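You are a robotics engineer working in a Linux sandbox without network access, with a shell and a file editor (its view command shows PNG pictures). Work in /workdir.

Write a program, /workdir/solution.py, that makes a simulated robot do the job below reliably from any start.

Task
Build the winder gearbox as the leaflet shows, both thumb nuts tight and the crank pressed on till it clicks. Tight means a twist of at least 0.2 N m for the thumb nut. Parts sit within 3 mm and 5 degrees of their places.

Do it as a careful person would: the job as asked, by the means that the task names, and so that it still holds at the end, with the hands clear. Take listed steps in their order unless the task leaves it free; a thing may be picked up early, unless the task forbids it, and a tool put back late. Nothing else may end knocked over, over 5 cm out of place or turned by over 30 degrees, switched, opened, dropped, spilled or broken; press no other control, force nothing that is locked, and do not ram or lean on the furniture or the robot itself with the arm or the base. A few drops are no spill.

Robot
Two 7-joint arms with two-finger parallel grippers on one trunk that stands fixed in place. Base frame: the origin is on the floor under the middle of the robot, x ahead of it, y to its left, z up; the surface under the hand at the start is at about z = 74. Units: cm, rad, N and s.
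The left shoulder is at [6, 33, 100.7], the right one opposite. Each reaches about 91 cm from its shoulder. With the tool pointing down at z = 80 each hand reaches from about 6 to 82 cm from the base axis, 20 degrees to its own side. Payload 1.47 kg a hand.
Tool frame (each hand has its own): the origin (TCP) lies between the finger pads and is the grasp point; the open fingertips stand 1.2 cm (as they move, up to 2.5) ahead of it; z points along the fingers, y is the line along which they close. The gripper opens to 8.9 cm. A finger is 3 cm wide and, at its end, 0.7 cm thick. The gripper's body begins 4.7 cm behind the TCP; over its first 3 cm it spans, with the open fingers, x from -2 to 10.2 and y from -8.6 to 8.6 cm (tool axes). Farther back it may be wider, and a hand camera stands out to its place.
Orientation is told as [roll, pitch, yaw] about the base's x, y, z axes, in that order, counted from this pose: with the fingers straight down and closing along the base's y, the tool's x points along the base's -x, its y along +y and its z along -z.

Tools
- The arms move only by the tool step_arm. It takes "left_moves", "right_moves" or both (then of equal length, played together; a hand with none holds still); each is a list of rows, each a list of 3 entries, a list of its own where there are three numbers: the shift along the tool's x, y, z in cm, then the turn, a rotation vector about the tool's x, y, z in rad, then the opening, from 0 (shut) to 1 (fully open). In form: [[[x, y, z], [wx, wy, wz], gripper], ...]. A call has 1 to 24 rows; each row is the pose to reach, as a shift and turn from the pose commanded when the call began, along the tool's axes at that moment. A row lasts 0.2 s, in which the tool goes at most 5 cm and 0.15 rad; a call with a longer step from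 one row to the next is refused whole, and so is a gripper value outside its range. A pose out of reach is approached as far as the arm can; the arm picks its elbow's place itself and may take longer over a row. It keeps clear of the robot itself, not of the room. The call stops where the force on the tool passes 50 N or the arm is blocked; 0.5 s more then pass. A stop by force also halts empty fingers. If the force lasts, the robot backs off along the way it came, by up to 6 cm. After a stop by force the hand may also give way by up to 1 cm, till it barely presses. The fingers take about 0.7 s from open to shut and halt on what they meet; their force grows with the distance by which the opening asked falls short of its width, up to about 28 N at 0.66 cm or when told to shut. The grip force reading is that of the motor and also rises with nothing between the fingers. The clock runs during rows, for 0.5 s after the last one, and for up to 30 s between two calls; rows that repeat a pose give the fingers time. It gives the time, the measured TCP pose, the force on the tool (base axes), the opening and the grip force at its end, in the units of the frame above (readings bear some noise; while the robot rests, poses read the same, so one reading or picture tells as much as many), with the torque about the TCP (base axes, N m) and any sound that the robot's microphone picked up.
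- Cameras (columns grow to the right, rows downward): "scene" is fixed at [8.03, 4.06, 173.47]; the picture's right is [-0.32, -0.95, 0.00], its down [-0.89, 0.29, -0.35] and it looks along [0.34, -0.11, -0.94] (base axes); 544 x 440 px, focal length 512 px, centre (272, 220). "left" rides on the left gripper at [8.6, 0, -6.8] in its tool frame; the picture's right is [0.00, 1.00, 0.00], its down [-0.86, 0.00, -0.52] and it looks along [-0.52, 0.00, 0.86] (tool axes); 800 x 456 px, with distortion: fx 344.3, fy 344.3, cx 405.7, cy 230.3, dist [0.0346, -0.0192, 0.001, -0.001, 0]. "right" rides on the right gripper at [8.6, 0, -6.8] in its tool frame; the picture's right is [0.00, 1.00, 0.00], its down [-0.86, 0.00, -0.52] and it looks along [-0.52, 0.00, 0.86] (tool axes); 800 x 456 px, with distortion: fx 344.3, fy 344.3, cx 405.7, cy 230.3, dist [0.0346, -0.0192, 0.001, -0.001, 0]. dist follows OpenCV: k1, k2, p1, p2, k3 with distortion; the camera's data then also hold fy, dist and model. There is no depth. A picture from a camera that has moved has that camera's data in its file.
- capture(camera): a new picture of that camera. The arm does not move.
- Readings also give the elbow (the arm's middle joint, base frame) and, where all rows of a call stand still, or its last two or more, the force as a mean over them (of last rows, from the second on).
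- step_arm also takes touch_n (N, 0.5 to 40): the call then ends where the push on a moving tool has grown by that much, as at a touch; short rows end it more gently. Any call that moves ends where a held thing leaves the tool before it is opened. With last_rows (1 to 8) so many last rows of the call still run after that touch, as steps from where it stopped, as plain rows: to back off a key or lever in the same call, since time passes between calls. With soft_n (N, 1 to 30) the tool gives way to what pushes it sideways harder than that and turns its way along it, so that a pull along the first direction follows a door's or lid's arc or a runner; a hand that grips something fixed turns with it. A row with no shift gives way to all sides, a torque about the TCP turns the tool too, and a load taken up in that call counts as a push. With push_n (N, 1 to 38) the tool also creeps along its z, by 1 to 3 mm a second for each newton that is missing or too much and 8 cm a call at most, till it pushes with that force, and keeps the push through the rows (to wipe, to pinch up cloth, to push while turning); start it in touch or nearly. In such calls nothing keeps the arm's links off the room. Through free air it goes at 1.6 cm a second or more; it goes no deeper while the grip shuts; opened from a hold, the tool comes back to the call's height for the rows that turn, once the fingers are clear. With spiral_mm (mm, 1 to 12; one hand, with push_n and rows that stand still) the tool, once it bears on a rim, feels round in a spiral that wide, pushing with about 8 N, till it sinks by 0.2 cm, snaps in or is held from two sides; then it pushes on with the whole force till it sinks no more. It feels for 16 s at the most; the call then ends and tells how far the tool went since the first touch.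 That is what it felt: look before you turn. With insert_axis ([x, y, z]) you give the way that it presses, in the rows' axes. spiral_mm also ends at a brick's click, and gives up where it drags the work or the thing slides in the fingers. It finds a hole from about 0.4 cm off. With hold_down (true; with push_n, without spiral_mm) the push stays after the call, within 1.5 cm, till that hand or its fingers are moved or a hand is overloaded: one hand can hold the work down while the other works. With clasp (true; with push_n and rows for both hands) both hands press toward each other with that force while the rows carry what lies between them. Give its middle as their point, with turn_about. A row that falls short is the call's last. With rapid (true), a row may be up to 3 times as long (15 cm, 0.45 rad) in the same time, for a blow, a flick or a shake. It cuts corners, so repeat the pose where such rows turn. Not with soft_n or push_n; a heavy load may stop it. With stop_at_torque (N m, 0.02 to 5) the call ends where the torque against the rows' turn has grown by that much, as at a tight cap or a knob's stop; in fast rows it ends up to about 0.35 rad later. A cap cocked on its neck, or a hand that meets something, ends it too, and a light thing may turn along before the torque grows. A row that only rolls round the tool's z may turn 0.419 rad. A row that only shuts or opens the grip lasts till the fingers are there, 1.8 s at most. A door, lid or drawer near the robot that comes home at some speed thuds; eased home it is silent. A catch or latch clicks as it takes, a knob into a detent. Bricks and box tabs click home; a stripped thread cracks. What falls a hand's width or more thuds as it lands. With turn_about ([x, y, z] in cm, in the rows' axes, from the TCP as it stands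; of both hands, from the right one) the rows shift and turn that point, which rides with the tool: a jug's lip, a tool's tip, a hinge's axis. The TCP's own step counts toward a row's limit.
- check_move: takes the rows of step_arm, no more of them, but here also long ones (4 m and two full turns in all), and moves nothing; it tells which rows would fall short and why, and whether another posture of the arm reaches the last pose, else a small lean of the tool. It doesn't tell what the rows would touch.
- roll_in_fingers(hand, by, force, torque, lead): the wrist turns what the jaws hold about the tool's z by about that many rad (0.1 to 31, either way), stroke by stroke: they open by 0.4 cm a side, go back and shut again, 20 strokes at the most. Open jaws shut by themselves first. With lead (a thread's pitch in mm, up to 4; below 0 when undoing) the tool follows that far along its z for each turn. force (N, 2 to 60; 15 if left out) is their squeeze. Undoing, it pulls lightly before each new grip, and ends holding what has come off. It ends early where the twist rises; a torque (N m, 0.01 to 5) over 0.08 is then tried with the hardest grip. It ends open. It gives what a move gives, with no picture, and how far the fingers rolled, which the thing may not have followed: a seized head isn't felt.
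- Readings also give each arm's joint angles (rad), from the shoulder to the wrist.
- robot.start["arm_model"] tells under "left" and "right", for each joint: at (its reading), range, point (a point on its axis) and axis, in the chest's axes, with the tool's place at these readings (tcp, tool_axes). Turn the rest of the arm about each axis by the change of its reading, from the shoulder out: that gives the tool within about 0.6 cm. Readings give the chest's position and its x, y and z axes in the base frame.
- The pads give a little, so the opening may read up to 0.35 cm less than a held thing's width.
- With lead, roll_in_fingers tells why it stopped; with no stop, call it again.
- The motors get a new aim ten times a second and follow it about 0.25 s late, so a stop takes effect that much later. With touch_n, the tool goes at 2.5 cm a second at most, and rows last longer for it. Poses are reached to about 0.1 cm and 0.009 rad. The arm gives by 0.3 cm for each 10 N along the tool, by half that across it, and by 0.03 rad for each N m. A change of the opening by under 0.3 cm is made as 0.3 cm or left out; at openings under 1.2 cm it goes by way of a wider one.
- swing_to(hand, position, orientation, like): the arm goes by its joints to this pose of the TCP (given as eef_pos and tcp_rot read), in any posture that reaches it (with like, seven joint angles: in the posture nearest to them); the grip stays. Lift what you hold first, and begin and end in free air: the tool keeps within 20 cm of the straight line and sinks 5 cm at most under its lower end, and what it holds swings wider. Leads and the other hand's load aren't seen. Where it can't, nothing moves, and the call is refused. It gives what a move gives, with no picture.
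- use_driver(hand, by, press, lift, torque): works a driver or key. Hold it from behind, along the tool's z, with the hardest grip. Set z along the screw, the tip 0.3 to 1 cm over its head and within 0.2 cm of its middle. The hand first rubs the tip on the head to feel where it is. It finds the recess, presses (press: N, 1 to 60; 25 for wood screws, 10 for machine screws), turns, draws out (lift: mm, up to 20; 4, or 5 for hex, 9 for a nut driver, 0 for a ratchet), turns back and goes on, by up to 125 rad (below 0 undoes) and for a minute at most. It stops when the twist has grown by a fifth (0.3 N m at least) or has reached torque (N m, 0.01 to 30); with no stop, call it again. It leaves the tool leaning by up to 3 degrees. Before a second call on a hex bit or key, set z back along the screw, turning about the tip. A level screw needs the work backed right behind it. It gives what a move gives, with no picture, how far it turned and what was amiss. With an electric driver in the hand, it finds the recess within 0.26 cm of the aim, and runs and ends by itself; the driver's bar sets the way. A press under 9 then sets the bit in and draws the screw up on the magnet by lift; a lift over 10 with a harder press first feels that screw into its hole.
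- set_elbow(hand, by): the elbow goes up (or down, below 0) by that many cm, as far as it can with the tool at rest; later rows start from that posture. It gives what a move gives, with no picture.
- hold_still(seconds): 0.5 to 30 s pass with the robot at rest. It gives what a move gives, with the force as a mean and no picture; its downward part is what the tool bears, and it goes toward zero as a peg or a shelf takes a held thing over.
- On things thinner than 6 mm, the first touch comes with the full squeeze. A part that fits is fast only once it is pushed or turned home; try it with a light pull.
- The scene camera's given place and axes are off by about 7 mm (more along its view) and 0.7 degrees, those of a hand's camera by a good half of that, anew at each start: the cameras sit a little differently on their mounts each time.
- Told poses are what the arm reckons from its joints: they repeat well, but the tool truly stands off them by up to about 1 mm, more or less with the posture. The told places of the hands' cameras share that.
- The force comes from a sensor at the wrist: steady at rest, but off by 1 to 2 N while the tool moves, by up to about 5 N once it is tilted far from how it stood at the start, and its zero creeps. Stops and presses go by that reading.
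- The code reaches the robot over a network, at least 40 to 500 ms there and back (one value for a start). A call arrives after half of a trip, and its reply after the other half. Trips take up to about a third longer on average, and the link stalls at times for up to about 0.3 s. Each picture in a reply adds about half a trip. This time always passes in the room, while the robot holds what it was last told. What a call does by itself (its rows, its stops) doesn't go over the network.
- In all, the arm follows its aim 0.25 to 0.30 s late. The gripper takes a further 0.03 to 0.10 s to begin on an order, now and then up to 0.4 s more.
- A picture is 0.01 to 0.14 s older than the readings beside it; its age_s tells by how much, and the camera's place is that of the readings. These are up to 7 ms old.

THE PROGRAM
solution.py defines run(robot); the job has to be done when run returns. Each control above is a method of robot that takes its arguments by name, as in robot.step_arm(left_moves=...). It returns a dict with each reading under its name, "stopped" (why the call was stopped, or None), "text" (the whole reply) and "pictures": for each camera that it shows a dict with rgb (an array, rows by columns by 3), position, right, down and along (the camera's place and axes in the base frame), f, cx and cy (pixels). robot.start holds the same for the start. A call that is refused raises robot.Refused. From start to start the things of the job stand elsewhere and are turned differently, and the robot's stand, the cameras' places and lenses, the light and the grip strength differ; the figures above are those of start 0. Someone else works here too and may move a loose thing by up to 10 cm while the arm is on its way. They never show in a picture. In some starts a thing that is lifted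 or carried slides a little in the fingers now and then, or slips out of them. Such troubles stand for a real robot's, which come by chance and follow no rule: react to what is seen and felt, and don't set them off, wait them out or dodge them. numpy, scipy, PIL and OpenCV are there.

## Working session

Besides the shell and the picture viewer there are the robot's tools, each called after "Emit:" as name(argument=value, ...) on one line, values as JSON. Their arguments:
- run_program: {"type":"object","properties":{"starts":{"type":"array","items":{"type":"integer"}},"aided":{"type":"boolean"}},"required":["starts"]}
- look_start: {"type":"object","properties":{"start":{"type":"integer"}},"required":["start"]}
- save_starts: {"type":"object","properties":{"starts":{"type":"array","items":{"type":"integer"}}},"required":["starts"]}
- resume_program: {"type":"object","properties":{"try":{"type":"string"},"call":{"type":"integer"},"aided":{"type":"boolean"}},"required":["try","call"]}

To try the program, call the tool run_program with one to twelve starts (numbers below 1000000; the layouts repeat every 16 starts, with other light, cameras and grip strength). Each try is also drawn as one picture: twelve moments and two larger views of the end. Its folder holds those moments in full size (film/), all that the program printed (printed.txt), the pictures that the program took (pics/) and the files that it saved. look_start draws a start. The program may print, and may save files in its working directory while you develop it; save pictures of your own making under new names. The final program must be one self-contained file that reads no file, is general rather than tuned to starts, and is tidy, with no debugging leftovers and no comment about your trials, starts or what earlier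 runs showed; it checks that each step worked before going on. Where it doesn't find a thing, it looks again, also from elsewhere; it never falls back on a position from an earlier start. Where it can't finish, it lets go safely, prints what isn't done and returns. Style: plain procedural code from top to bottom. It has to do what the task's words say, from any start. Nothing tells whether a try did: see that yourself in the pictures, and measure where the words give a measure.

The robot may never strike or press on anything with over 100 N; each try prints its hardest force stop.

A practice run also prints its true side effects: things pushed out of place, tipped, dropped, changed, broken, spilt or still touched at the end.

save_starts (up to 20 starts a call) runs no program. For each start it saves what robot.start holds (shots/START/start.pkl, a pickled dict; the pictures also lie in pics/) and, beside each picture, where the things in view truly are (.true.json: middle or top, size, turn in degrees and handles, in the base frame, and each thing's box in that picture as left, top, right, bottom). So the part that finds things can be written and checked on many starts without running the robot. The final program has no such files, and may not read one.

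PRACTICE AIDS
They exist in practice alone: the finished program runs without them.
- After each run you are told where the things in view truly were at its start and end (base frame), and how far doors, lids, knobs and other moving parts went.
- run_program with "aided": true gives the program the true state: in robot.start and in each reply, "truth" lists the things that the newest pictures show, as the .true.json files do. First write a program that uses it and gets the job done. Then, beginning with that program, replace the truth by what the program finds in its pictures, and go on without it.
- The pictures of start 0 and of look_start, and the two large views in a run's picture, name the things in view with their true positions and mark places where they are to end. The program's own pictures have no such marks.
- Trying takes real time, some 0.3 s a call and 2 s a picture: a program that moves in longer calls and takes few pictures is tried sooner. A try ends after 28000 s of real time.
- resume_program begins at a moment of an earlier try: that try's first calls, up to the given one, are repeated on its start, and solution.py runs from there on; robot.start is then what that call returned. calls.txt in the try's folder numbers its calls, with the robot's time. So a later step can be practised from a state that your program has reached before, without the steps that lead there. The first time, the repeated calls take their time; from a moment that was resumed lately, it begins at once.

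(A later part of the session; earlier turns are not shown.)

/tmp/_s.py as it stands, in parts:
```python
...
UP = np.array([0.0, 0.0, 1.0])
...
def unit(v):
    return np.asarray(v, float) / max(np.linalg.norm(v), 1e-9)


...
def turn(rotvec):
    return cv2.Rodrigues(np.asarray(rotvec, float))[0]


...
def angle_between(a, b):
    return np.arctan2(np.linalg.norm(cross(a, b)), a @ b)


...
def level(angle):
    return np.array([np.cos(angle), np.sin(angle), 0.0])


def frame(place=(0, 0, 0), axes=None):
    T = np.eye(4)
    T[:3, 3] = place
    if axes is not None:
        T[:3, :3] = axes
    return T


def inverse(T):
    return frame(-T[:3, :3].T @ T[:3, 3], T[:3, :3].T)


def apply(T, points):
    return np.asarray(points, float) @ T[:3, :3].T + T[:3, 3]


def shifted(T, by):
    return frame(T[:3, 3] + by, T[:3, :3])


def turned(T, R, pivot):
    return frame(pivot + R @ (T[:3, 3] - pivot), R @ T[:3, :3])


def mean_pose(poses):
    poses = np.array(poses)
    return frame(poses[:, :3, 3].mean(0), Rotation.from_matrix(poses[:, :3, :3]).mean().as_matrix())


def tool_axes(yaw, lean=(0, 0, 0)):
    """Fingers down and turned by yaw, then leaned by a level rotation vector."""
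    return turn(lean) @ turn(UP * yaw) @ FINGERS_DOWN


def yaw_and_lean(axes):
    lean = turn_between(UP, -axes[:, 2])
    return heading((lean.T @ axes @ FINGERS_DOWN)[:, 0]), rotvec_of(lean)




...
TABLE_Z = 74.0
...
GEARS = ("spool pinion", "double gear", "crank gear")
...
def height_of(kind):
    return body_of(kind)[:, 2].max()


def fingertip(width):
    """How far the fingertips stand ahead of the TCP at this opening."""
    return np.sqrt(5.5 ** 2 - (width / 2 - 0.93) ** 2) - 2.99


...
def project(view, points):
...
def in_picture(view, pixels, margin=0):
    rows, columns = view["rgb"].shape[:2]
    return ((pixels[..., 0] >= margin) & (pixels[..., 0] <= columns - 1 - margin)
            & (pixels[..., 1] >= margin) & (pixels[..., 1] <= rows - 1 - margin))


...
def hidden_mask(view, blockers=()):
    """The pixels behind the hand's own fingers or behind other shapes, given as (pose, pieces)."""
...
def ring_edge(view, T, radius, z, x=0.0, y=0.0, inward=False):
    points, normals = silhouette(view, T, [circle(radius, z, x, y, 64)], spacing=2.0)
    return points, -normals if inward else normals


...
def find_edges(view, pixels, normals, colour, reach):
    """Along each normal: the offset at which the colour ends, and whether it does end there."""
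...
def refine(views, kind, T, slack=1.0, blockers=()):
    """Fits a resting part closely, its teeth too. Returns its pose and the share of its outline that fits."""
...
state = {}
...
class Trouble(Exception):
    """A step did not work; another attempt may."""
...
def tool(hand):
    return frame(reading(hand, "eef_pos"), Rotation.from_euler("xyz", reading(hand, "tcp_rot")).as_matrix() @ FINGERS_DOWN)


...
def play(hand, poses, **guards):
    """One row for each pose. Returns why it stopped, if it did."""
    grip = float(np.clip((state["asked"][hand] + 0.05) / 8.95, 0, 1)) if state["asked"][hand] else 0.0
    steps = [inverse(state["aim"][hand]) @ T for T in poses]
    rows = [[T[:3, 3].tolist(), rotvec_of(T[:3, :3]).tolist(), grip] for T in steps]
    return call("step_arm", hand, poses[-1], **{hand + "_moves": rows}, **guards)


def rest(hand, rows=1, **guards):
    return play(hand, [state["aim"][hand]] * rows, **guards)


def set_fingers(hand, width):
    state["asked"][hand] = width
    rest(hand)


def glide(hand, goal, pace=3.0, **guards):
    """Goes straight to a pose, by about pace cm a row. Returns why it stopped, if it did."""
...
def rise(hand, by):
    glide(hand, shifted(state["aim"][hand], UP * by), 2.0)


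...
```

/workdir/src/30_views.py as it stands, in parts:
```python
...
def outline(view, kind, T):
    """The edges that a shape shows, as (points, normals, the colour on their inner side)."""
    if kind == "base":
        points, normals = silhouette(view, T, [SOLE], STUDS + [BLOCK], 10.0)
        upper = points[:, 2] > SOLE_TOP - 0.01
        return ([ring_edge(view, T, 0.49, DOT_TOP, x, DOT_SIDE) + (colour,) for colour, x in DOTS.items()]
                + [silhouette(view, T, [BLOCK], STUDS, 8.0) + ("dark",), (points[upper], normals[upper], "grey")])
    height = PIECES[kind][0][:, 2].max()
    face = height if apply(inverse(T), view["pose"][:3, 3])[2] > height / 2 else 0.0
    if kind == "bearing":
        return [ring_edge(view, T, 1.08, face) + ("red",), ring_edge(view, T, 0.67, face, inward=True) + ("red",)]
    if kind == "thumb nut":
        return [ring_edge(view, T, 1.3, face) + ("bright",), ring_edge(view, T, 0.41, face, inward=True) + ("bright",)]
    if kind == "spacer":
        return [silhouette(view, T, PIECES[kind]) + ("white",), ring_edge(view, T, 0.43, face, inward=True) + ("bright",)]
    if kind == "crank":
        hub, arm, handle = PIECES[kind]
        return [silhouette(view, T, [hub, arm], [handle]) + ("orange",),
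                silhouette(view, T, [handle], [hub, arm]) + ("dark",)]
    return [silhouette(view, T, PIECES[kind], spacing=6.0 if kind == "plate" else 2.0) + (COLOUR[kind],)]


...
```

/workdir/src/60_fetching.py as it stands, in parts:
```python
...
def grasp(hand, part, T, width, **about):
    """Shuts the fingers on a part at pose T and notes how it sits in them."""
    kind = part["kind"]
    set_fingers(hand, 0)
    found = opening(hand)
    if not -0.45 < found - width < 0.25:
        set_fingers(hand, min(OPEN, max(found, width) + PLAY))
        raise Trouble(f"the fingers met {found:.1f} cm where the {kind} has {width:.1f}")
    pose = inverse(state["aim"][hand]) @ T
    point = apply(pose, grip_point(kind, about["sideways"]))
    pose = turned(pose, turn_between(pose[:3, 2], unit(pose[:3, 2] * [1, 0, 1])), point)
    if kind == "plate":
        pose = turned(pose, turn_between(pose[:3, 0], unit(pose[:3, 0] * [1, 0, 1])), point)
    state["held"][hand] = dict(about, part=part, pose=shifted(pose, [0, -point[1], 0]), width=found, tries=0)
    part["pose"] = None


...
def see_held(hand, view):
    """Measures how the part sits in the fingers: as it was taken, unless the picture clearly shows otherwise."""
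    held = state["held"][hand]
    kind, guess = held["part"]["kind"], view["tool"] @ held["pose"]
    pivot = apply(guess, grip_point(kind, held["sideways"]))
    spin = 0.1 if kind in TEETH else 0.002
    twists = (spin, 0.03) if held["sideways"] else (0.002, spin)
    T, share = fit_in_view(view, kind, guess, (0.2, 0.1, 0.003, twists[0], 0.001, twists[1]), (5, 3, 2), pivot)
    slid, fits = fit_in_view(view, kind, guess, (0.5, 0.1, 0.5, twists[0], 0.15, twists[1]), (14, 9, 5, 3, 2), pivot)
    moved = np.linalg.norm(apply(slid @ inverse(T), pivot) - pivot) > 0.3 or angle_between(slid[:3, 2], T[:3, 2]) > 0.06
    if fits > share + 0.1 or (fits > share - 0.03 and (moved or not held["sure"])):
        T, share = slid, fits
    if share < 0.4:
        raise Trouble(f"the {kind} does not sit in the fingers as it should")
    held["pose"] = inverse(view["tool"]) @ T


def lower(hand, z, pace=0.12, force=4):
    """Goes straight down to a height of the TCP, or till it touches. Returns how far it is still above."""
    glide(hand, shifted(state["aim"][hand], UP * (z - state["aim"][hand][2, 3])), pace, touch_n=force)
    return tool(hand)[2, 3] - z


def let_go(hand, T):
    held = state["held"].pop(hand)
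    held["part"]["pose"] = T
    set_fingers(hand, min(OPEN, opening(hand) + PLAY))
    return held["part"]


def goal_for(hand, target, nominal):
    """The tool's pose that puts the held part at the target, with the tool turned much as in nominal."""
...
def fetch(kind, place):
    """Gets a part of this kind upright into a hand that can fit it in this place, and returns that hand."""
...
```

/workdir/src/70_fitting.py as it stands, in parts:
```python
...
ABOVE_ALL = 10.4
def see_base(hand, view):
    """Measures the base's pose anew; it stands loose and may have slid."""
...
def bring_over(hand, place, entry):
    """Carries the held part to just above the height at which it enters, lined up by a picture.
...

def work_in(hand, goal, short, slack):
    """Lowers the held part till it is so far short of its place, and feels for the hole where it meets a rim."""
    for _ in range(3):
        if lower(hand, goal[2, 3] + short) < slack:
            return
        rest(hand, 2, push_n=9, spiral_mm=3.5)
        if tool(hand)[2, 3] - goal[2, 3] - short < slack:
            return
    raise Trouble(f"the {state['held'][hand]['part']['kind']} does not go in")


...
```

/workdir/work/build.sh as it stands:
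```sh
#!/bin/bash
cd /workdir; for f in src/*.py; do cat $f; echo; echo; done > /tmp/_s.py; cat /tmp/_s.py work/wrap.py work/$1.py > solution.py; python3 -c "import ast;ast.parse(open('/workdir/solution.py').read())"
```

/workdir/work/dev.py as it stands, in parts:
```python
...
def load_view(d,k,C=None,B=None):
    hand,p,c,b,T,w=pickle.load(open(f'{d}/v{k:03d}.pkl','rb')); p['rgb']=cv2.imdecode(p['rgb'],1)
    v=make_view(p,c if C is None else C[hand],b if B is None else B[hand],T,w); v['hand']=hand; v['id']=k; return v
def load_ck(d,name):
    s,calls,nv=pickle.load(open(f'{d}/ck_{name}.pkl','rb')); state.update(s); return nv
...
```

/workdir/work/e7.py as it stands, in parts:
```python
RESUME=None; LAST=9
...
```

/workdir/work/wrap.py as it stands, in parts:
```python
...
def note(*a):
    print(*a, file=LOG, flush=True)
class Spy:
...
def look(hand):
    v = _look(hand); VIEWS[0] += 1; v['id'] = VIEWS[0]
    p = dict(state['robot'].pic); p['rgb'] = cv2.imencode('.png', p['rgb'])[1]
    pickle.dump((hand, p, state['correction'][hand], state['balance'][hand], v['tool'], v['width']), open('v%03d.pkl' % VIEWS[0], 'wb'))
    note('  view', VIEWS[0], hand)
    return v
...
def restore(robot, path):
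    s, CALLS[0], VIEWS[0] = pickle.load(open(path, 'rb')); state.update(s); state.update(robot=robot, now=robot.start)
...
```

Emit:
run_program(starts=[0])

```text
start 0: the program ran to its end; ended at 272 s after 81 calls; force stops 0; side effects: gb bearing6 is still touched; picture: runs/014_start0/film.png
truly, at the start (base frame, cm): crank gear middle [67.8, 23.0, 77.9], turned 9.0 degrees; double gear middle [48.2, 28.7, 77.0], turned 162.0 degrees; spool pinion middle [47.5, 18.3, 77.3], turned -5.0 degrees; ball bearing middle [32.3, -27.7, 74.4], turned 153.0 degrees; ball bearing middle [38.7, -14.9, 74.4], turned 76.0 degrees; ball bearing middle [32.0, -36.5, 74.4], turned 152.0 degrees; ball bearing middle [45.0, -31.0, 74.4], turned 55.0 degrees; ball bearing middle [52.0, -26.3, 74.4], turned -136.0 degrees; ball bearing middle [57.5, -9.4, 74.4], turned -51.0 degrees; bearing plate middle [37.5, 11.9, 74.4], turned -92.0 degrees; spacer tube middle [37.5, -6.1, 76.0], turned 173.0 degrees; spacer tube middle [57.5, 12.7, 76.0], turned 134.0 degrees; thumb nut middle [28.1, -6.1, 74.6], turned -164.0 degrees; thumb nut middle [47.9, -43.2, 74.6], turned -137.0 degrees; crank middle [32.7, 27.9, 74.9], turned -94.0 degrees; gear holder middle [47.3, 16.4, 74.7], turned -87.0 degrees
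truly, at the end (base frame, cm): crank gear middle [67.8, 23.0, 77.9], turned 9.0 degrees; double gear middle [48.2, 28.7, 77.0], turned 162.0 degrees; spool pinion middle [47.5, 18.3, 77.3], turned -5.0 degrees; ball bearing middle [32.3, -27.7, 74.4], turned 153.0 degrees; ball bearing middle [38.7, -14.9, 74.4], turned 76.0 degrees; ball bearing middle [32.0, -36.5, 74.4], turned 152.0 degrees; ball bearing middle [45.0, -31.0, 74.4], turned 55.0 degrees; ball bearing middle [52.0, -26.3, 74.4], turned -136.0 degrees; ball bearing middle [47.8, -11.3, 82.4], turned -46.0 degrees; bearing plate middle [37.5, 11.9, 74.4], turned -92.0 degrees; spacer tube middle [37.5, -6.1, 76.0], turned 173.0 degrees; spacer tube middle [57.5, 12.7, 76.0], turned 134.0 degrees; thumb nut middle [28.1, -6.1, 74.6], turned -164.0 degrees; thumb nut middle [47.9, -43.2, 74.6], turned -137.0 degrees; crank middle [32.7, 27.9, 74.9], turned -94.0 degrees; gearbox base middle [48.1, -7.7, 77.8], turned -91.0 degrees
truly, parts that move: brown mailer right inner wall turns from 90 (shut) to 0 (open) degrees: 0 at the start, 0 to 0 on the way, 0 at the end
```

```bash
cd /workdir && sed -n '/CHECKPOINT 0/,$p' runs/014_start0/log.txt | cut -c1-230 | head -60
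```

```text
CHECKPOINT 0 call 39
PICK bearing [57.46  -9.368 74.   ] [ 0. -0.  1.] 0.0 right fit -1.5707963267945846 [0. 0. 0.]
  #40 77s step r [53.01, -6.71, 89.96] [-0.002, 0.002, -1.571] F [0.1, 0.1, -0.3] Mz 0.01 w 3.92   
  #41 78s swin r [57.52, -9.28, 87.8] [-0.002, 0.002, -1.571] F [0.1, 0.2, -0.2] Mz 0.01 w 3.92    q [ 0.682  0.426 -0.29   1.759  0.147  0.977 -1.237]
  view 17 right
   at [57.441 -9.326 74.   ] [0. 0. 1.] 0.0
  #43 80s step r [57.51, -9.32, 78.81] [-0.002, 0.002, -1.571] F [0.2, 0.1, 0.2] Mz 0.01 w 3.92   
  view 18 right
   at [57.472 -9.355 74.   ] [0. 0. 1.] 0.0
  #45 81s step r [57.46, -9.41, 77.83] [0.0, 0.002, -1.571] F [0.1, 0.1, -0.3] Mz 0.02 w 3.92   
  #46 83s step r [57.42, -9.35, 76.78] [-0.002, 0.002, -1.571] F [0.1, -0.2, -0.4] Mz 0.01 w 3.92 {'touch_n': 3.5}  
  #47 84s step r [57.43, -9.35, 76.8] [-0.002, 0.002, -1.571] F [0.2, -0.3, 0.0] Mz 0.02 w 2.56   
  #48 86s step r [57.43, -9.39, 85.25] [-0.002, 0.002, -1.571] F [0.2, 0.0, -0.6] Mz 0.01 w 2.56   
FIT bearing (3.63, 0, 1.5) right
  #49 87s swin r [48.34, -10.7, 87.14] [0.002, -0.002, -1.571] F [0.1, 0.0, 0.3] Mz 0.02 w 2.56    q [ 1.002  0.173 -0.531  2.15   0.113  0.845 -1.169]
  view 19 right
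   held was [-0.    -0.     2.738] [ 0.  0. -1.] 1.571 tool-aim [-0.059 -0.053 -0.005]
     fit bearing 0.67 [ 0.023 -0.02   2.737] [ 0.  0. -1.] 1.571
     fit bearing 0.83 [ 0.171 -0.019  2.548] [ 0.01  0.   -1.  ] 1.571
   held now [ 0.171 -0.019  2.548] [ 0.01  0.   -1.  ] 1.571
   base moves [0.046 0.014] -0.0012
  #51 88s step r [48.43, -10.85, 86.91] [0.004, 0.005, -1.571] F [0.5, -0.2, -0.1] Mz 0.01 w 2.56   
  #52 92s step r [48.44, -10.85, 78.89] [0.004, 0.005, -1.569] F [0.2, 0.1, -0.4] Mz 0.02 w 2.56 {'touch_n': 4}  
   goal [ 48.415 -10.814  78.046]
  #53 94s step r [48.45, -10.83, 78.78] [0.004, 0.005, -1.569] F [0.1, 0.1, 0.0] Mz 0.02 w 2.56 {'touch_n': 4} stopped in row 3 (right hand): the force on the tool changed by as much as was asked 
  #54 111s step r [48.24, -10.88, 78.49] [0.0, -0.007, -1.533] F [-0.8, -4.7, 9.6] Mz 0.06 w 2.52 {'push_n': 9, 'spiral_mm': 3.5}  the right tool went since the first touch: [-0.21, -0.2, -0.11]
  #55 112s step r [48.24, -10.88, 78.49] [0.0, -0.007, -1.533] F [-1.8, -5.3, 11.7] Mz 0.06 w 2.52 {'touch_n': 4}  
  #56 129s step r [48.03, -11.09, 78.52] [-0.002, -0.007, -1.56] F [2.3, 0.5, 3.9] Mz 0.02 w 2.52 {'push_n': 9, 'spiral_mm': 3.5}  the right tool went since the first touch: [-0.21, -0.22, 0.01]
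  #57 130s step r [48.02, -11.11, 78.53] [0.002, -0.003, -1.56] F [3.3, 1.1, -0.9] Mz 0.02 w 2.52 {'touch_n': 4} stopped in row 2 (right hand): the force on the tool changed by as much as was asked 
  #58 148s step r [48.14, -11.17, 78.52] [-0.01, -0.011, -1.523] F [-2.3, -3.3, 4.0] Mz 0.01 w 2.52 {'push_n': 9, 'spiral_mm': 3.5}  the right tool went since the first touch: [0.12, -0.08, 0.02]
TROUBLE the bearing does not go in
  #59 149s step r [48.23, -10.89, 84.99] [-0.009, -0.009, -1.522] F [0.1, 0.0, -0.3] Mz 0.02 w 2.52   
FIT bearing (3.63, 0, 1.5) right
  #60 150s swin r [48.46, -10.77, 86.98] [0.0, 0.014, -1.569] F [0.0, -0.2, -0.3] Mz 0.03 w 2.52    q [ 1.004  0.176 -0.541  2.154  0.138  0.836 -1.196]
  view 20 right
   held was [ 0.171 -0.019  2.548] [ 0.01  0.   -1.  ] 1.571 tool-aim [0.039 0.029 0.03 ]
     fit bearing 0.61 [ 0.151 -0.019  2.548] [ 0.01  0.   -1.  ] 1.571
     fit bearing 0.81 [ 0.09  -0.023  2.572] [ 0.136  0.    -0.991] 1.571
   held now [ 0.09  -0.023  2.572] [ 0.136  0.    -0.991] 1.571
   base moves [-0.283 -0.693] -0.0158
  #62 152s step r [48.05, -11.71, 86.92] [0.0, 0.134, -1.567] F [0.1, -0.4, -0.1] Mz 0.03 w 2.52   
  #63 156s step r [48.06, -11.77, 78.8] [0.0, 0.132, -1.567] F [0.1, -0.3, -0.4] Mz 0.02 w 2.52 {'touch_n': 4}  
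   goal [ 48.078 -11.749  78.036]
  #64 158s step r [48.09, -11.68, 78.68] [0.002, 0.132, -1.567] F [0.4, 0.2, 0.0] Mz 0.03 w 2.52 {'touch_n': 4} stopped in row 5 (right hand): the force on the tool changed by as much as was asked 
  #65 175s step r [47.89, -11.44, 78.68] [0.005, 0.124, -1.553] F [-0.9, 1.0, 7.6] Mz 0.0 w 2.52 {'push_n': 9, 'spiral_mm': 3.5}  the right tool went since the first touch: [-0.22, 0.26, 0.01]
  #66 177s step r [47.87, -11.54, 78.68] [0.005, 0.117, -1.553] F [1.0, -0.4, 0.4] Mz 0.02 w 2.52 {'touch_n': 4} stopped in row 3 (right hand): the force on the tool changed by as much as was asked 
  #67 186s step r [48.2, -10.73, 78.69] [0.009, 0.12, -1.548] F [-1.6, 1.2, 9.5] Mz 0.03 w 2.52 {'push_n': 9, 'spiral_mm': 3.5}  the right tool went since the first touch: [0.33, 0.78, 0.03]
  #68 188s step r [48.15, -10.82, 78.69] [0.009, 0.12, -1.546] F [-0.3, 0.1, 0.8] Mz 0.01 w 2.52 {'touch_n': 4} stopped in row 3 (right hand): the force on the tool changed by as much as was asked 
  #69 205s step r [48.12, -10.78, 78.66] [0.005, 0.115, -1.571] F [-1.6, -1.9, 8.1] Mz 0.07 w 2.52 {'push_n': 9, 'spiral_mm': 3.5}  the right tool went since the first touch: [-0.05, 0.1, -0.02]
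TROUBLE the bearing does not go in
  #70 207s step r [48.03, -10.77, 84.66] [0.006, 0.115, -1.553] F [0.5, -0.3, -0.4] Mz 0.02 w 2.52   
FIT bearing (3.63, 0, 1.5) right
  #71 208s swin r [48.08, -11.72, 86.98] [0.0, 0.134, -1.583] F [0.1, -0.2, -0.3] Mz 0.01 w 2.52    q [ 1.134  0.134 -0.721  2.232  0.302  0.773 -1.349]
  view 21 right
   held was [ 0.09  -0.023  2.572] [ 0.136  0.    -0.991] 1.571 tool-aim [-0.004  0.036  0.047]
     fit bearing 0.91 [-0.053 -0.02   2.572] [ 0.136  0.    -0.991] 1.571
     fit bearing 0.81 [ 0.072 -0.023  2.44 ] [ 0.129  0.    -0.992] 1.571
   held now [-0.053 -0.02   2.572] [ 0.136  0.    -0.991] 1.571
   base moves [-0.118 -0.047] -0.0052
  #73 209s step r [47.88, -11.67, 86.92] [0.0, 0.133, -1.583] F [0.2, -0.3, -0.2] Mz 0.02 w 2.52   
```

```bash
cd /workdir && cat > /tmp/t.py <<'EOF'
exec(open('/workdir/work/dev.py').read())
def ringfit(v,T,label):
    hid=hidden_mask(v); eye=apply(inverse(T),v['pose'][:3,3]); to=unit(eye*[1,1,0]); data=[]
    for r,inw in ((1.08,False),(0.67,True)):
        pts,n=ring_edge(v,T,r,0.8,inward=inw); px=project(v,apply(T,pts)); ok=in_picture(v,px,4); ok[ok]=hid[px[ok,1].astype(int),px[ok,0].astype(int)]==0
        off,f=find_edges(v,px[ok],n[ok],'red',3); data.append((pts[ok][f]*[1/r,1/r,0],n[ok][f],(px[ok]+n[ok]*off[:,None])[f],inw))
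    def res(x):
        out=[]
        for u,n,e,inw in data:
            low=((u@to)>0)==inw
            P=u*x[2+inw]+[x[0],x[1],0]+UP*(0.8-x[4]*low)[:,None]
            out.append(((project(v,apply(T,P))-e)*n).sum(1))
        return np.concatenate(out+[[x[4]*0.3]])
    r=least_squares(res,[0,0,1.08,.67,0],loss='soft_l1',f_scale=0.3)
    print(label,'dist %.1f ang %.0f'%(np.linalg.norm(eye),np.degrees(angle_between(eye,UP))),r.x,'rms %.2f'%np.sqrt(np.mean(res(r.x)**2)))
d='/workdir/runs/014_start0'; load_ck(d,'0')
for k in (17,18): ringfit(load_view(d,k),frame((57.46,-9.35,74)),k)
v=load_view(d,19); ringfit(v,v['tool']@frame((0,-0.02,2.78),np.diag([1,-1,-1.])),'hand')
for k in (1,2,3,4,13,14,15,16):
    v=load_view(d,k,state['correction'],state['balance'])
    for p in state['parts']:
        if p['kind']=='bearing' and in_picture(v,project(v,p['pose'][:3,3]),30) and k>12:
            try: ringfit(v,refine([v],'bearing',p['pose'],0.3)[0],k)
            except Exception as e: pass
print(state['correction']['right'][:3,3])
EOF
python3 /tmp/t.py
```

```text
17 dist 21.9 ang 22 [-0.014  0.008  1.109  0.706  0.032] rms 0.19
18 dist 14.1 ang 36 [ 0.03  -0.036  1.112  0.712  0.024] rms 0.34
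hand dist 12.6 ang 42 [-0.048 -0.006  1.114  0.696  0.029] rms 0.49
13 dist 26.3 ang 52 [-0.01   0.01   1.107  0.7   -0.005] rms 0.39
13 dist 36.1 ang 63 [-0.468 -0.175  1.066  0.613 -0.243] rms 0.29
13 dist 30.2 ang 57 [-0.158  0.022  1.076  0.626 -0.15 ] rms 0.29
13 dist 20.5 ang 38 [0.018 0.009 1.11  0.698 0.009] rms 0.18
14 dist 23.6 ang 17 [-0.003  0.009  1.099  0.707  0.003] rms 0.08
15 dist 26.9 ang 22 [-0.007 -0.026  1.122  0.696  0.08 ] rms 0.25
15 dist 27.4 ang 25 [ 0.003 -0.008  1.109  0.695  0.025] rms 0.27
15 dist 25.8 ang 16 [-0.005  0.011  1.104  0.703  0.041] rms 0.08
16 dist 40.4 ang 56 [-0.02   0.006  1.115  0.586 -0.207] rms 0.35
16 dist 25.5 ang 28 [ 0.008 -0.02   1.118  0.672  0.078] rms 0.46
16 dist 36.0 ang 51 [-0.071  0.04   1.128  0.555 -0.111] rms 0.28
16 dist 31.3 ang 44 [ 0.034  0.024  1.084  0.706 -0.098] rms 0.47
[-0.276  0.134  0.324]
```

```bash
cd /workdir && python3 - <<'EOF'
p='src/30_views.py'; s=open(p).read()
s=s.replace('''        return [ring_edge(view, T, 1.08, face) + ("red",), ring_edge(view, T, 0.67, face, inward=True) + ("red",)]''','''        seal = abs(face - 0.015)
        return [ring_edge(view, T, 1.11, seal) + ("red",), ring_edge(view, T, 0.7, seal, inward=True) + ("red",)]''')
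open(p,'w').write(s)
p='src/60_fetching.py'; s=open(p).read()
s=s.replace('''    if fits > share + 0.1 or (fits > share - 0.03 and (moved or not held["sure"])):''','''    if fits > share - 0.03 and (moved or share < 0.4 or not held["sure"]):''')
s=s.replace('''    pose = inverse(state["aim"][hand]) @ T
''','''    pose = inverse(mean_pose([state["aim"][hand], tool(hand)])) @ T
''')
open(p,'w').write(s)
p='src/70_fitting.py'; s=open(p).read()
s=s.replace('''def work_in(''','''def wiggle(hand, radius, twist, force):
    """Presses down lightly while the hand goes twice round a small circle and twists to and fro."""
    start = state["aim"][hand]
    axis = apply(start, state["held"][hand]["pose"][:3, 3])
    sizes = np.minimum(np.minimum(np.arange(1, 25) / 4, np.arange(23, -1, -1) / 2), 1)
    play(hand, [shifted(turned(start, turn(UP * twist * size * np.sin(0.4 * k)), axis), radius * size * level(0.62 * k))
                for k, size in enumerate(sizes)], push_n=force)


def work_in(''')
open(p,'w').write(s)
EOF
cat > work/e8.py <<'EOF'
def run(robot):
    robot=Spy(robot); restore(robot,'/workdir/runs/014_start0/ck_0.pkl')
    try:
        place=(3.63,0,1.5); h=fetch('bearing',place); goal=bring_over(h,place,2.0)
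        for d in [(0,0),(.08,0),(-.08,0),(0,.08),(0,-.08),(.16,0),(-.16,0),(0,.16),(0,-.16),(.26,0),(0,-.26)]:
            g=shifted(goal,[d[0],d[1],0]); glide(h,shifted(g,UP*0.8)); z=lambda: round(tool(h)[2,3]-goal[2,3],2)
            lower(h,goal[2,3]+0.1); out=[z()]
            if z()>0.35:
                rest(h,4,push_n=5); out.append(z())
            for r in (0.15,0.25,0.35):
                if z()>0.35: wiggle(h,r,0,4); out.append(z())
            note('>>',d,out); rise(h,1.5)
            v=look(h); see_held(h,v); see_base(h,v); goal=goal_for(h,state['base by'][h]@frame(place),goal)
    except Exception: note(traceback.format_exc())
EOF
work/build.sh e8
```

```text
(no output)
```

Emit:
resume_program(try="014_start0", call=39)

```text
start 0: the program ran to its end; ended at 273 s after 90 calls; force stops 0; side effects: gb bearing6 is still touched; picture: runs/015_start0/film.png
truly, at the start (base frame, cm): crank gear middle [67.8, 23.0, 77.9], turned 9.0 degrees; double gear middle [48.2, 28.7, 77.0], turned 162.0 degrees; spool pinion middle [47.5, 18.3, 77.3], turned -5.0 degrees; ball bearing middle [32.3, -27.7, 74.4], turned 153.0 degrees; ball bearing middle [38.7, -14.9, 74.4], turned 76.0 degrees; ball bearing middle [32.0, -36.5, 74.4], turned 152.0 degrees; ball bearing middle [45.0, -31.0, 74.4], turned 55.0 degrees; ball bearing middle [52.0, -26.3, 74.4], turned -136.0 degrees; ball bearing middle [57.5, -9.4, 74.4], turned -51.0 degrees; bearing plate middle [37.5, 11.9, 74.4], turned -92.0 degrees; spacer tube middle [37.5, -6.1, 76.0], turned 173.0 degrees; spacer tube middle [57.5, 12.7, 76.0], turned 134.0 degrees; thumb nut middle [28.1, -6.1, 74.6], turned -164.0 degrees; thumb nut middle [47.9, -43.2, 74.6], turned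 -137.0 degrees; crank middle [32.7, 27.9, 74.9], turned -94.0 degrees; gear holder middle [47.3, 16.4, 74.7], turned -87.0 degrees
truly, at the end (base frame, cm): crank gear middle [67.8, 23.0, 77.9], turned 9.0 degrees; double gear middle [48.2, 28.7, 77.0], turned 162.0 degrees; spool pinion middle [47.5, 18.3, 77.3], turned -5.0 degrees; ball bearing middle [32.3, -27.7, 74.4], turned 153.0 degrees; ball bearing middle [38.7, -14.9, 74.4], turned 76.0 degrees; ball bearing middle [32.0, -36.5, 74.4], turned 152.0 degrees; ball bearing middle [45.0, -31.0, 74.4], turned 55.0 degrees; ball bearing middle [52.0, -26.3, 74.4], turned -136.0 degrees; ball bearing middle [48.4, -10.9, 77.8], turned -47.0 degrees; bearing plate middle [37.5, 11.9, 74.4], turned -92.0 degrees; spacer tube middle [37.5, -6.1, 76.0], turned 173.0 degrees; spacer tube middle [57.5, 12.7, 76.0], turned 134.0 degrees; thumb nut middle [28.1, -6.1, 74.6], turned -164.0 degrees; crank middle [32.7, 27.9, 74.9], turned -94.0 degrees; gearbox base middle [48.5, -7.0, 77.8], turned -90.0 degrees; gear holder middle [47.3, 16.4, 74.7], turned -87.0 degrees
truly, parts that move: brown mailer right inner wall turns from 90 (shut) to 0 (open) degrees: 0 at the start, 0 to 0 on the way, 0 at the end
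```

```bash
cd /workdir && grep -E '>>|fit bear|base moves|Trace|Error' runs/015_start0/log.txt | cut -c1-120; grep push_n runs/015_start0/log.txt | head -5 | cut -c1-200
```

```text
     fit bearing 0.93 [-0.042 -0.009  2.714] [ 0.001  0.    -1.   ] 1.571
     fit bearing 0.86 [-0.049 -0.008  2.704] [ 0.012  0.    -1.   ] 1.571
   base moves [0.045 0.031] -0.0014
>> (0, 0) [np.float64(0.29)]
     fit bearing 0.89 [-0.049 -0.01   2.714] [ 0.001  0.    -1.   ] 1.571
     fit bearing 0.86 [-0.059 -0.01   2.716] [ 0.008  0.    -1.   ] 1.571
   base moves [ 0.022 -0.01 ] 0.0
>> (0.08, 0) [np.float64(0.39), np.float64(0.27)]
     fit bearing 0.86 [-0.051 -0.014  2.714] [ 0.001  0.    -1.   ] 1.571
     fit bearing 0.87 [-0.063 -0.014  2.724] [ 0.004  0.    -1.   ] 1.571
   base moves [-0.012 -0.014] 0.0004
>> (-0.08, 0) [np.float64(0.47), np.float64(0.41), np.float64(0.29)]
     fit bearing 0.77 [-0.076 -0.015  2.714] [ 0.001  0.    -1.   ] 1.571
     fit bearing 0.87 [-0.042 -0.01   2.713] [-0.044  0.001 -0.999] 1.571
   base moves [-0.002 -0.009] 0.0004
>> (0, 0.08) [np.float64(0.41), np.float64(0.39), np.float64(0.29)]
     fit bearing 0.58 [-0.082 -0.016  2.714] [ 0.001  0.    -1.   ] 1.571
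     fit bearing 0.89 [-0.025 -0.013  2.703] [-0.074  0.001 -0.997] 1.571
   base moves [0.012 0.029] -0.0006
>> (0, -0.08) [np.float64(0.44), np.float64(0.43), np.float64(0.44), np.float64(0.43), np.float64(0.44)]
     fit bearing 0.91 [-0.02  -0.017  2.703] [-0.074  0.001 -0.997] 1.571
     fit bearing 0.88 [-0.014 -0.018  2.687] [-0.068  0.001 -0.998] 1.571
   base moves [-0.024 -0.004] -0.0002
>> (0.16, 0) [np.float64(0.43), np.float64(0.43), np.float64(0.41), np.float64(0.42), np.float64(0.48)]
     fit bearing 0.88 [-0.029 -0.018  2.703] [-0.074  0.001 -0.997] 1.571
     fit bearing 0.85 [-0.061 -0.019  2.731] [-0.069  0.001 -0.998] 1.571
   base moves [0.019 0.017] -0.0006
>> (-0.16, 0) [np.float64(0.46), np.float64(0.45), np.float64(0.46), np.float64(0.44), np.float64(0.44)]
     fit bearing 0.92 [-0.038 -0.02   2.703] [-0.074  0.001 -0.997] 1.571
     fit bearing 0.9 [-0.014 -0.021  2.678] [-0.076  0.001 -0.997] 1.571
   base moves [-0.01  -0.009] 0.0012
>> (0, 0.16) [np.float64(0.46), np.float64(0.45), np.float64(0.46), np.float64(0.42), np.float64(0.45)]
     fit bearing 0.82 [-0.051 -0.021  2.703] [-0.074  0.002 -0.997] 1.571
     fit bearing 0.85 [-0.026 -0.021  2.683] [-0.084  0.002 -0.996] 1.571
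   base moves [0.031 0.001] -0.001
>> (0, -0.16) [np.float64(0.42), np.float64(0.41), np.float64(0.4), np.float64(0.42), np.float64(0.42)]
     fit bearing 0.88 [-0.047 -0.023  2.703] [-0.074  0.002 -0.997] 1.571
     fit bearing 0.9 [-0.04  -0.024  2.699] [-0.076  0.002 -0.997] 1.571
   base moves [-0.019 -0.007] 0.0004
>> (0.26, 0) [np.float64(0.49), np.float64(0.49), np.float64(0.46), np.float64(0.43), np.float64(0.43)]
     fit bearing 0.88 [-0.056 -0.024  2.702] [-0.074  0.002 -0.997] 1.571
     fit bearing 0.92 [-0.041 -0.023  2.692] [-0.078  0.002 -0.997] 1.571
   base moves [-0.006 -0.005] -0.0001
>> (0, -0.26) [np.float64(0.47), np.float64(0.46), np.float64(0.42), np.float64(0.44), np.float64(0.41)]
     fit bearing 0.86 [-0.041 -0.024  2.702] [-0.074  0.002 -0.997] 1.571
     fit bearing 0.9 [-0.025 -0.025  2.663] [-0.062  0.002 -0.998] 1.571
   base moves [-0.001  0.031] -0.0001
  #59 96s step r [48.52, -10.61, 78.48] [-0.002, -0.002, -1.571] F [-3.2, -2.9, 6.3] Mz 0.05 w 2.56 {'push_n': 5}  
  #64 101s step r [48.39, -10.56, 78.62] [0.0, -0.002, -1.569] F [-1.0, -0.8, 4.7] Mz 0.03 w 2.56 {'push_n': 5}  
  #65 106s step r [48.43, -10.6, 78.5] [0.002, -0.002, -1.571] F [2.0, -1.6, 2.3] Mz 0.01 w 2.56 {'push_n': 4}  
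  #70 112s step r [48.47, -10.47, 78.6] [0.004, -0.002, -1.571] F [-0.5, -1.3, 3.7] Mz 0.01 w 2.52 {'push_n': 5}  
  #71 118s step r [48.48, -10.59, 78.5] [0.0, -0.002, -1.569] F [0.6, -2.4, 3.0] Mz 0.02 w 2.52 {'push_n': 4}  
```

```bash
cd /workdir && python3 - <<'EOF'
p='src/70_fitting.py'; s=open(p).read()
a=s.index('def wiggle(')
s=s[:a]+'''def wiggle(hand, radius, twist, force):
    """Presses down lightly while the hand goes twice round a small circle and twists to and fro."""
    start = state["aim"][hand]
    axis = apply(start, state["held"][hand]["pose"][:3, 3] if hand in state["held"] else np.zeros(3))
    sizes = np.minimum(np.minimum(np.arange(1, 25) / 4, np.arange(23, -1, -1) / 2), 1)
    play(hand, [shifted(turned(start, turn(UP * twist * size * np.sin(0.4 * k)), axis), radius * size * level(0.62 * k))
                for k, size in enumerate(sizes)], push_n=force)


def work_in(hand, goal, short, slack, twist):
    """Lowers the held part till it is so far short of its place, and works it in where it meets a rim."""
    for radius in (0.14, 0.24, 0.34, None):
        if lower(hand, goal[2, 3] + short, force=3) < slack:
            return
        if radius:
            wiggle(hand, radius, twist, 3.5)
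            if tool(hand)[2, 3] - goal[2, 3] - short < slack:
                return
    raise Trouble(f"the {state['held'][hand]['part']['kind']} does not go in")


def feel_top(hand, x, top, width, force=0):
    """Sets the fingertips on a fitted part and presses it home. Returns how much higher its top is than it should be."""
    rise(hand, TABLE_Z + top + 1.2 + fingertip(width) - state["aim"][hand][2, 3])
    set_fingers(hand, width)
    axes = tool_axes(yaw_and_lean(state["aim"][hand][:3, :3])[0])
    goal = frame(apply(state["base by"][hand], (x, 0, top + fingertip(width))), axes)
    glide(hand, shifted(goal, 0.8 * UP))
    lower(hand, goal[2, 3] - 0.4, force=3)
    for radius in (0.15, 0.3, 0.45):
        if force and tool(hand)[2, 3] - goal[2, 3] > 0.1:
            wiggle(hand, radius, 0, force)
    return tool(hand)[2, 3] - goal[2, 3]


def fit(hand, kind, place, entry):
    goal = bring_over(hand, place, entry)
    if kind == "bearing":
        work_in(hand, goal, 0.3, 0.3, 0)
    else:
        work_in(hand, goal, -0.3, 0.5, {"spacer": 0, "plate": 0.015}.get(kind, 0.15))
    part = let_go(hand, state["base"] @ frame(place))
    part["placed"] = True
    if kind == "bearing":
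        feel_top(hand, place[0], place[2] + 0.8, 1.35, 5)
    elif kind in GEARS:
        feel_top(hand, place[0], place[2] + height_of(kind), 0)
    rise(hand, TABLE_Z + ABOVE_ALL + 3 - state["aim"][hand][2, 3])
'''
open(p,'w').write(s)
EOF
cat > work/rs.sh <<'EOF'
#!/bin/bash
# rs.sh script run step last : build for a resume and tell the call number
cd /workdir; sed -i "1s/.*/RESUME=('$2',$3); LAST=$4/" work/$1.py; [ "$2" = none ] && sed -i "1s/.*/RESUME=None; LAST=$4/" work/$1.py; work/build.sh $1; [ "$2" = none ] || grep "CHECKPOINT $3 " runs/$2/log.txt
EOF
chmod +x work/rs.sh; work/rs.sh e7 014_start0 0 12
```

```text
CHECKPOINT 0 call 39
```

Emit:
resume_program(try="014_start0", call=39)

```text
start 0: the program ran to its end; ended at 443 s after 215 calls; force stops 0; side effects: gb spacer2 is still touched; picture: runs/016_start0/film.png
truly, at the start (base frame, cm): crank gear middle [67.8, 23.0, 77.9], turned 9.0 degrees; double gear middle [48.2, 28.7, 77.0], turned 162.0 degrees; spool pinion middle [47.5, 18.3, 77.3], turned -5.0 degrees; ball bearing middle [32.3, -27.7, 74.4], turned 153.0 degrees; ball bearing middle [38.7, -14.9, 74.4], turned 76.0 degrees; ball bearing middle [32.0, -36.5, 74.4], turned 152.0 degrees; ball bearing middle [45.0, -31.0, 74.4], turned 55.0 degrees; ball bearing middle [52.0, -26.3, 74.4], turned -136.0 degrees; ball bearing middle [57.5, -9.4, 74.4], turned -51.0 degrees; bearing plate middle [37.5, 11.9, 74.4], turned -92.0 degrees; spacer tube middle [37.5, -6.1, 76.0], turned 173.0 degrees; spacer tube middle [57.5, 12.7, 76.0], turned 134.0 degrees; thumb nut middle [28.1, -6.1, 74.6], turned -164.0 degrees; thumb nut middle [47.9, -43.2, 74.6], turned -137.0 degrees; crank middle [32.7, 27.9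, 74.9], turned -94.0 degrees; gear holder middle [47.3, 16.4, 74.7], turned -87.0 degrees
truly, at the end (base frame, cm): crank gear middle [48.4, -3.3, 79.2], turned -158.0 degrees; double gear middle [48.4, -6.9, 78.3], turned -136.0 degrees; spool pinion middle [48.5, -10.5, 78.3], turned -20.0 degrees; ball bearing middle [32.3, -27.7, 74.4], turned 153.0 degrees; ball bearing middle [32.0, -36.5, 74.4], turned 152.0 degrees; ball bearing middle [45.0, -31.0, 74.4], turned 55.0 degrees; ball bearing middle [48.5, -10.5, 75.9], turned -48.0 degrees; bearing plate middle [37.5, 11.9, 74.4], turned -92.0 degrees; spacer tube middle [48.5, -15.1, 78.0], turned 39.0 degrees; spacer tube middle [48.3, 1.8, 84.3], turned -29.0 degrees; thumb nut middle [28.1, -6.1, 74.6], turned -164.0 degrees; thumb nut middle [47.9, -43.2, 74.6], turned -137.0 degrees; crank middle [32.7, 27.9, 74.9], turned -94.0 degrees; gearbox base middle [48.4, -6.9, 77.8], turned -89.0 degrees; gear holder middle [47.3, 16.4, 74.7], turned -87.0 degrees; gearbox leaflet middle [77.1, -4.8, 87.3], turned -87.0 degrees
truly, parts that move: brown mailer right inner wall turns from 90 (shut) to 0 (open) degrees: 0 at the start, 0 to 0 on the way, 0 at the end
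```

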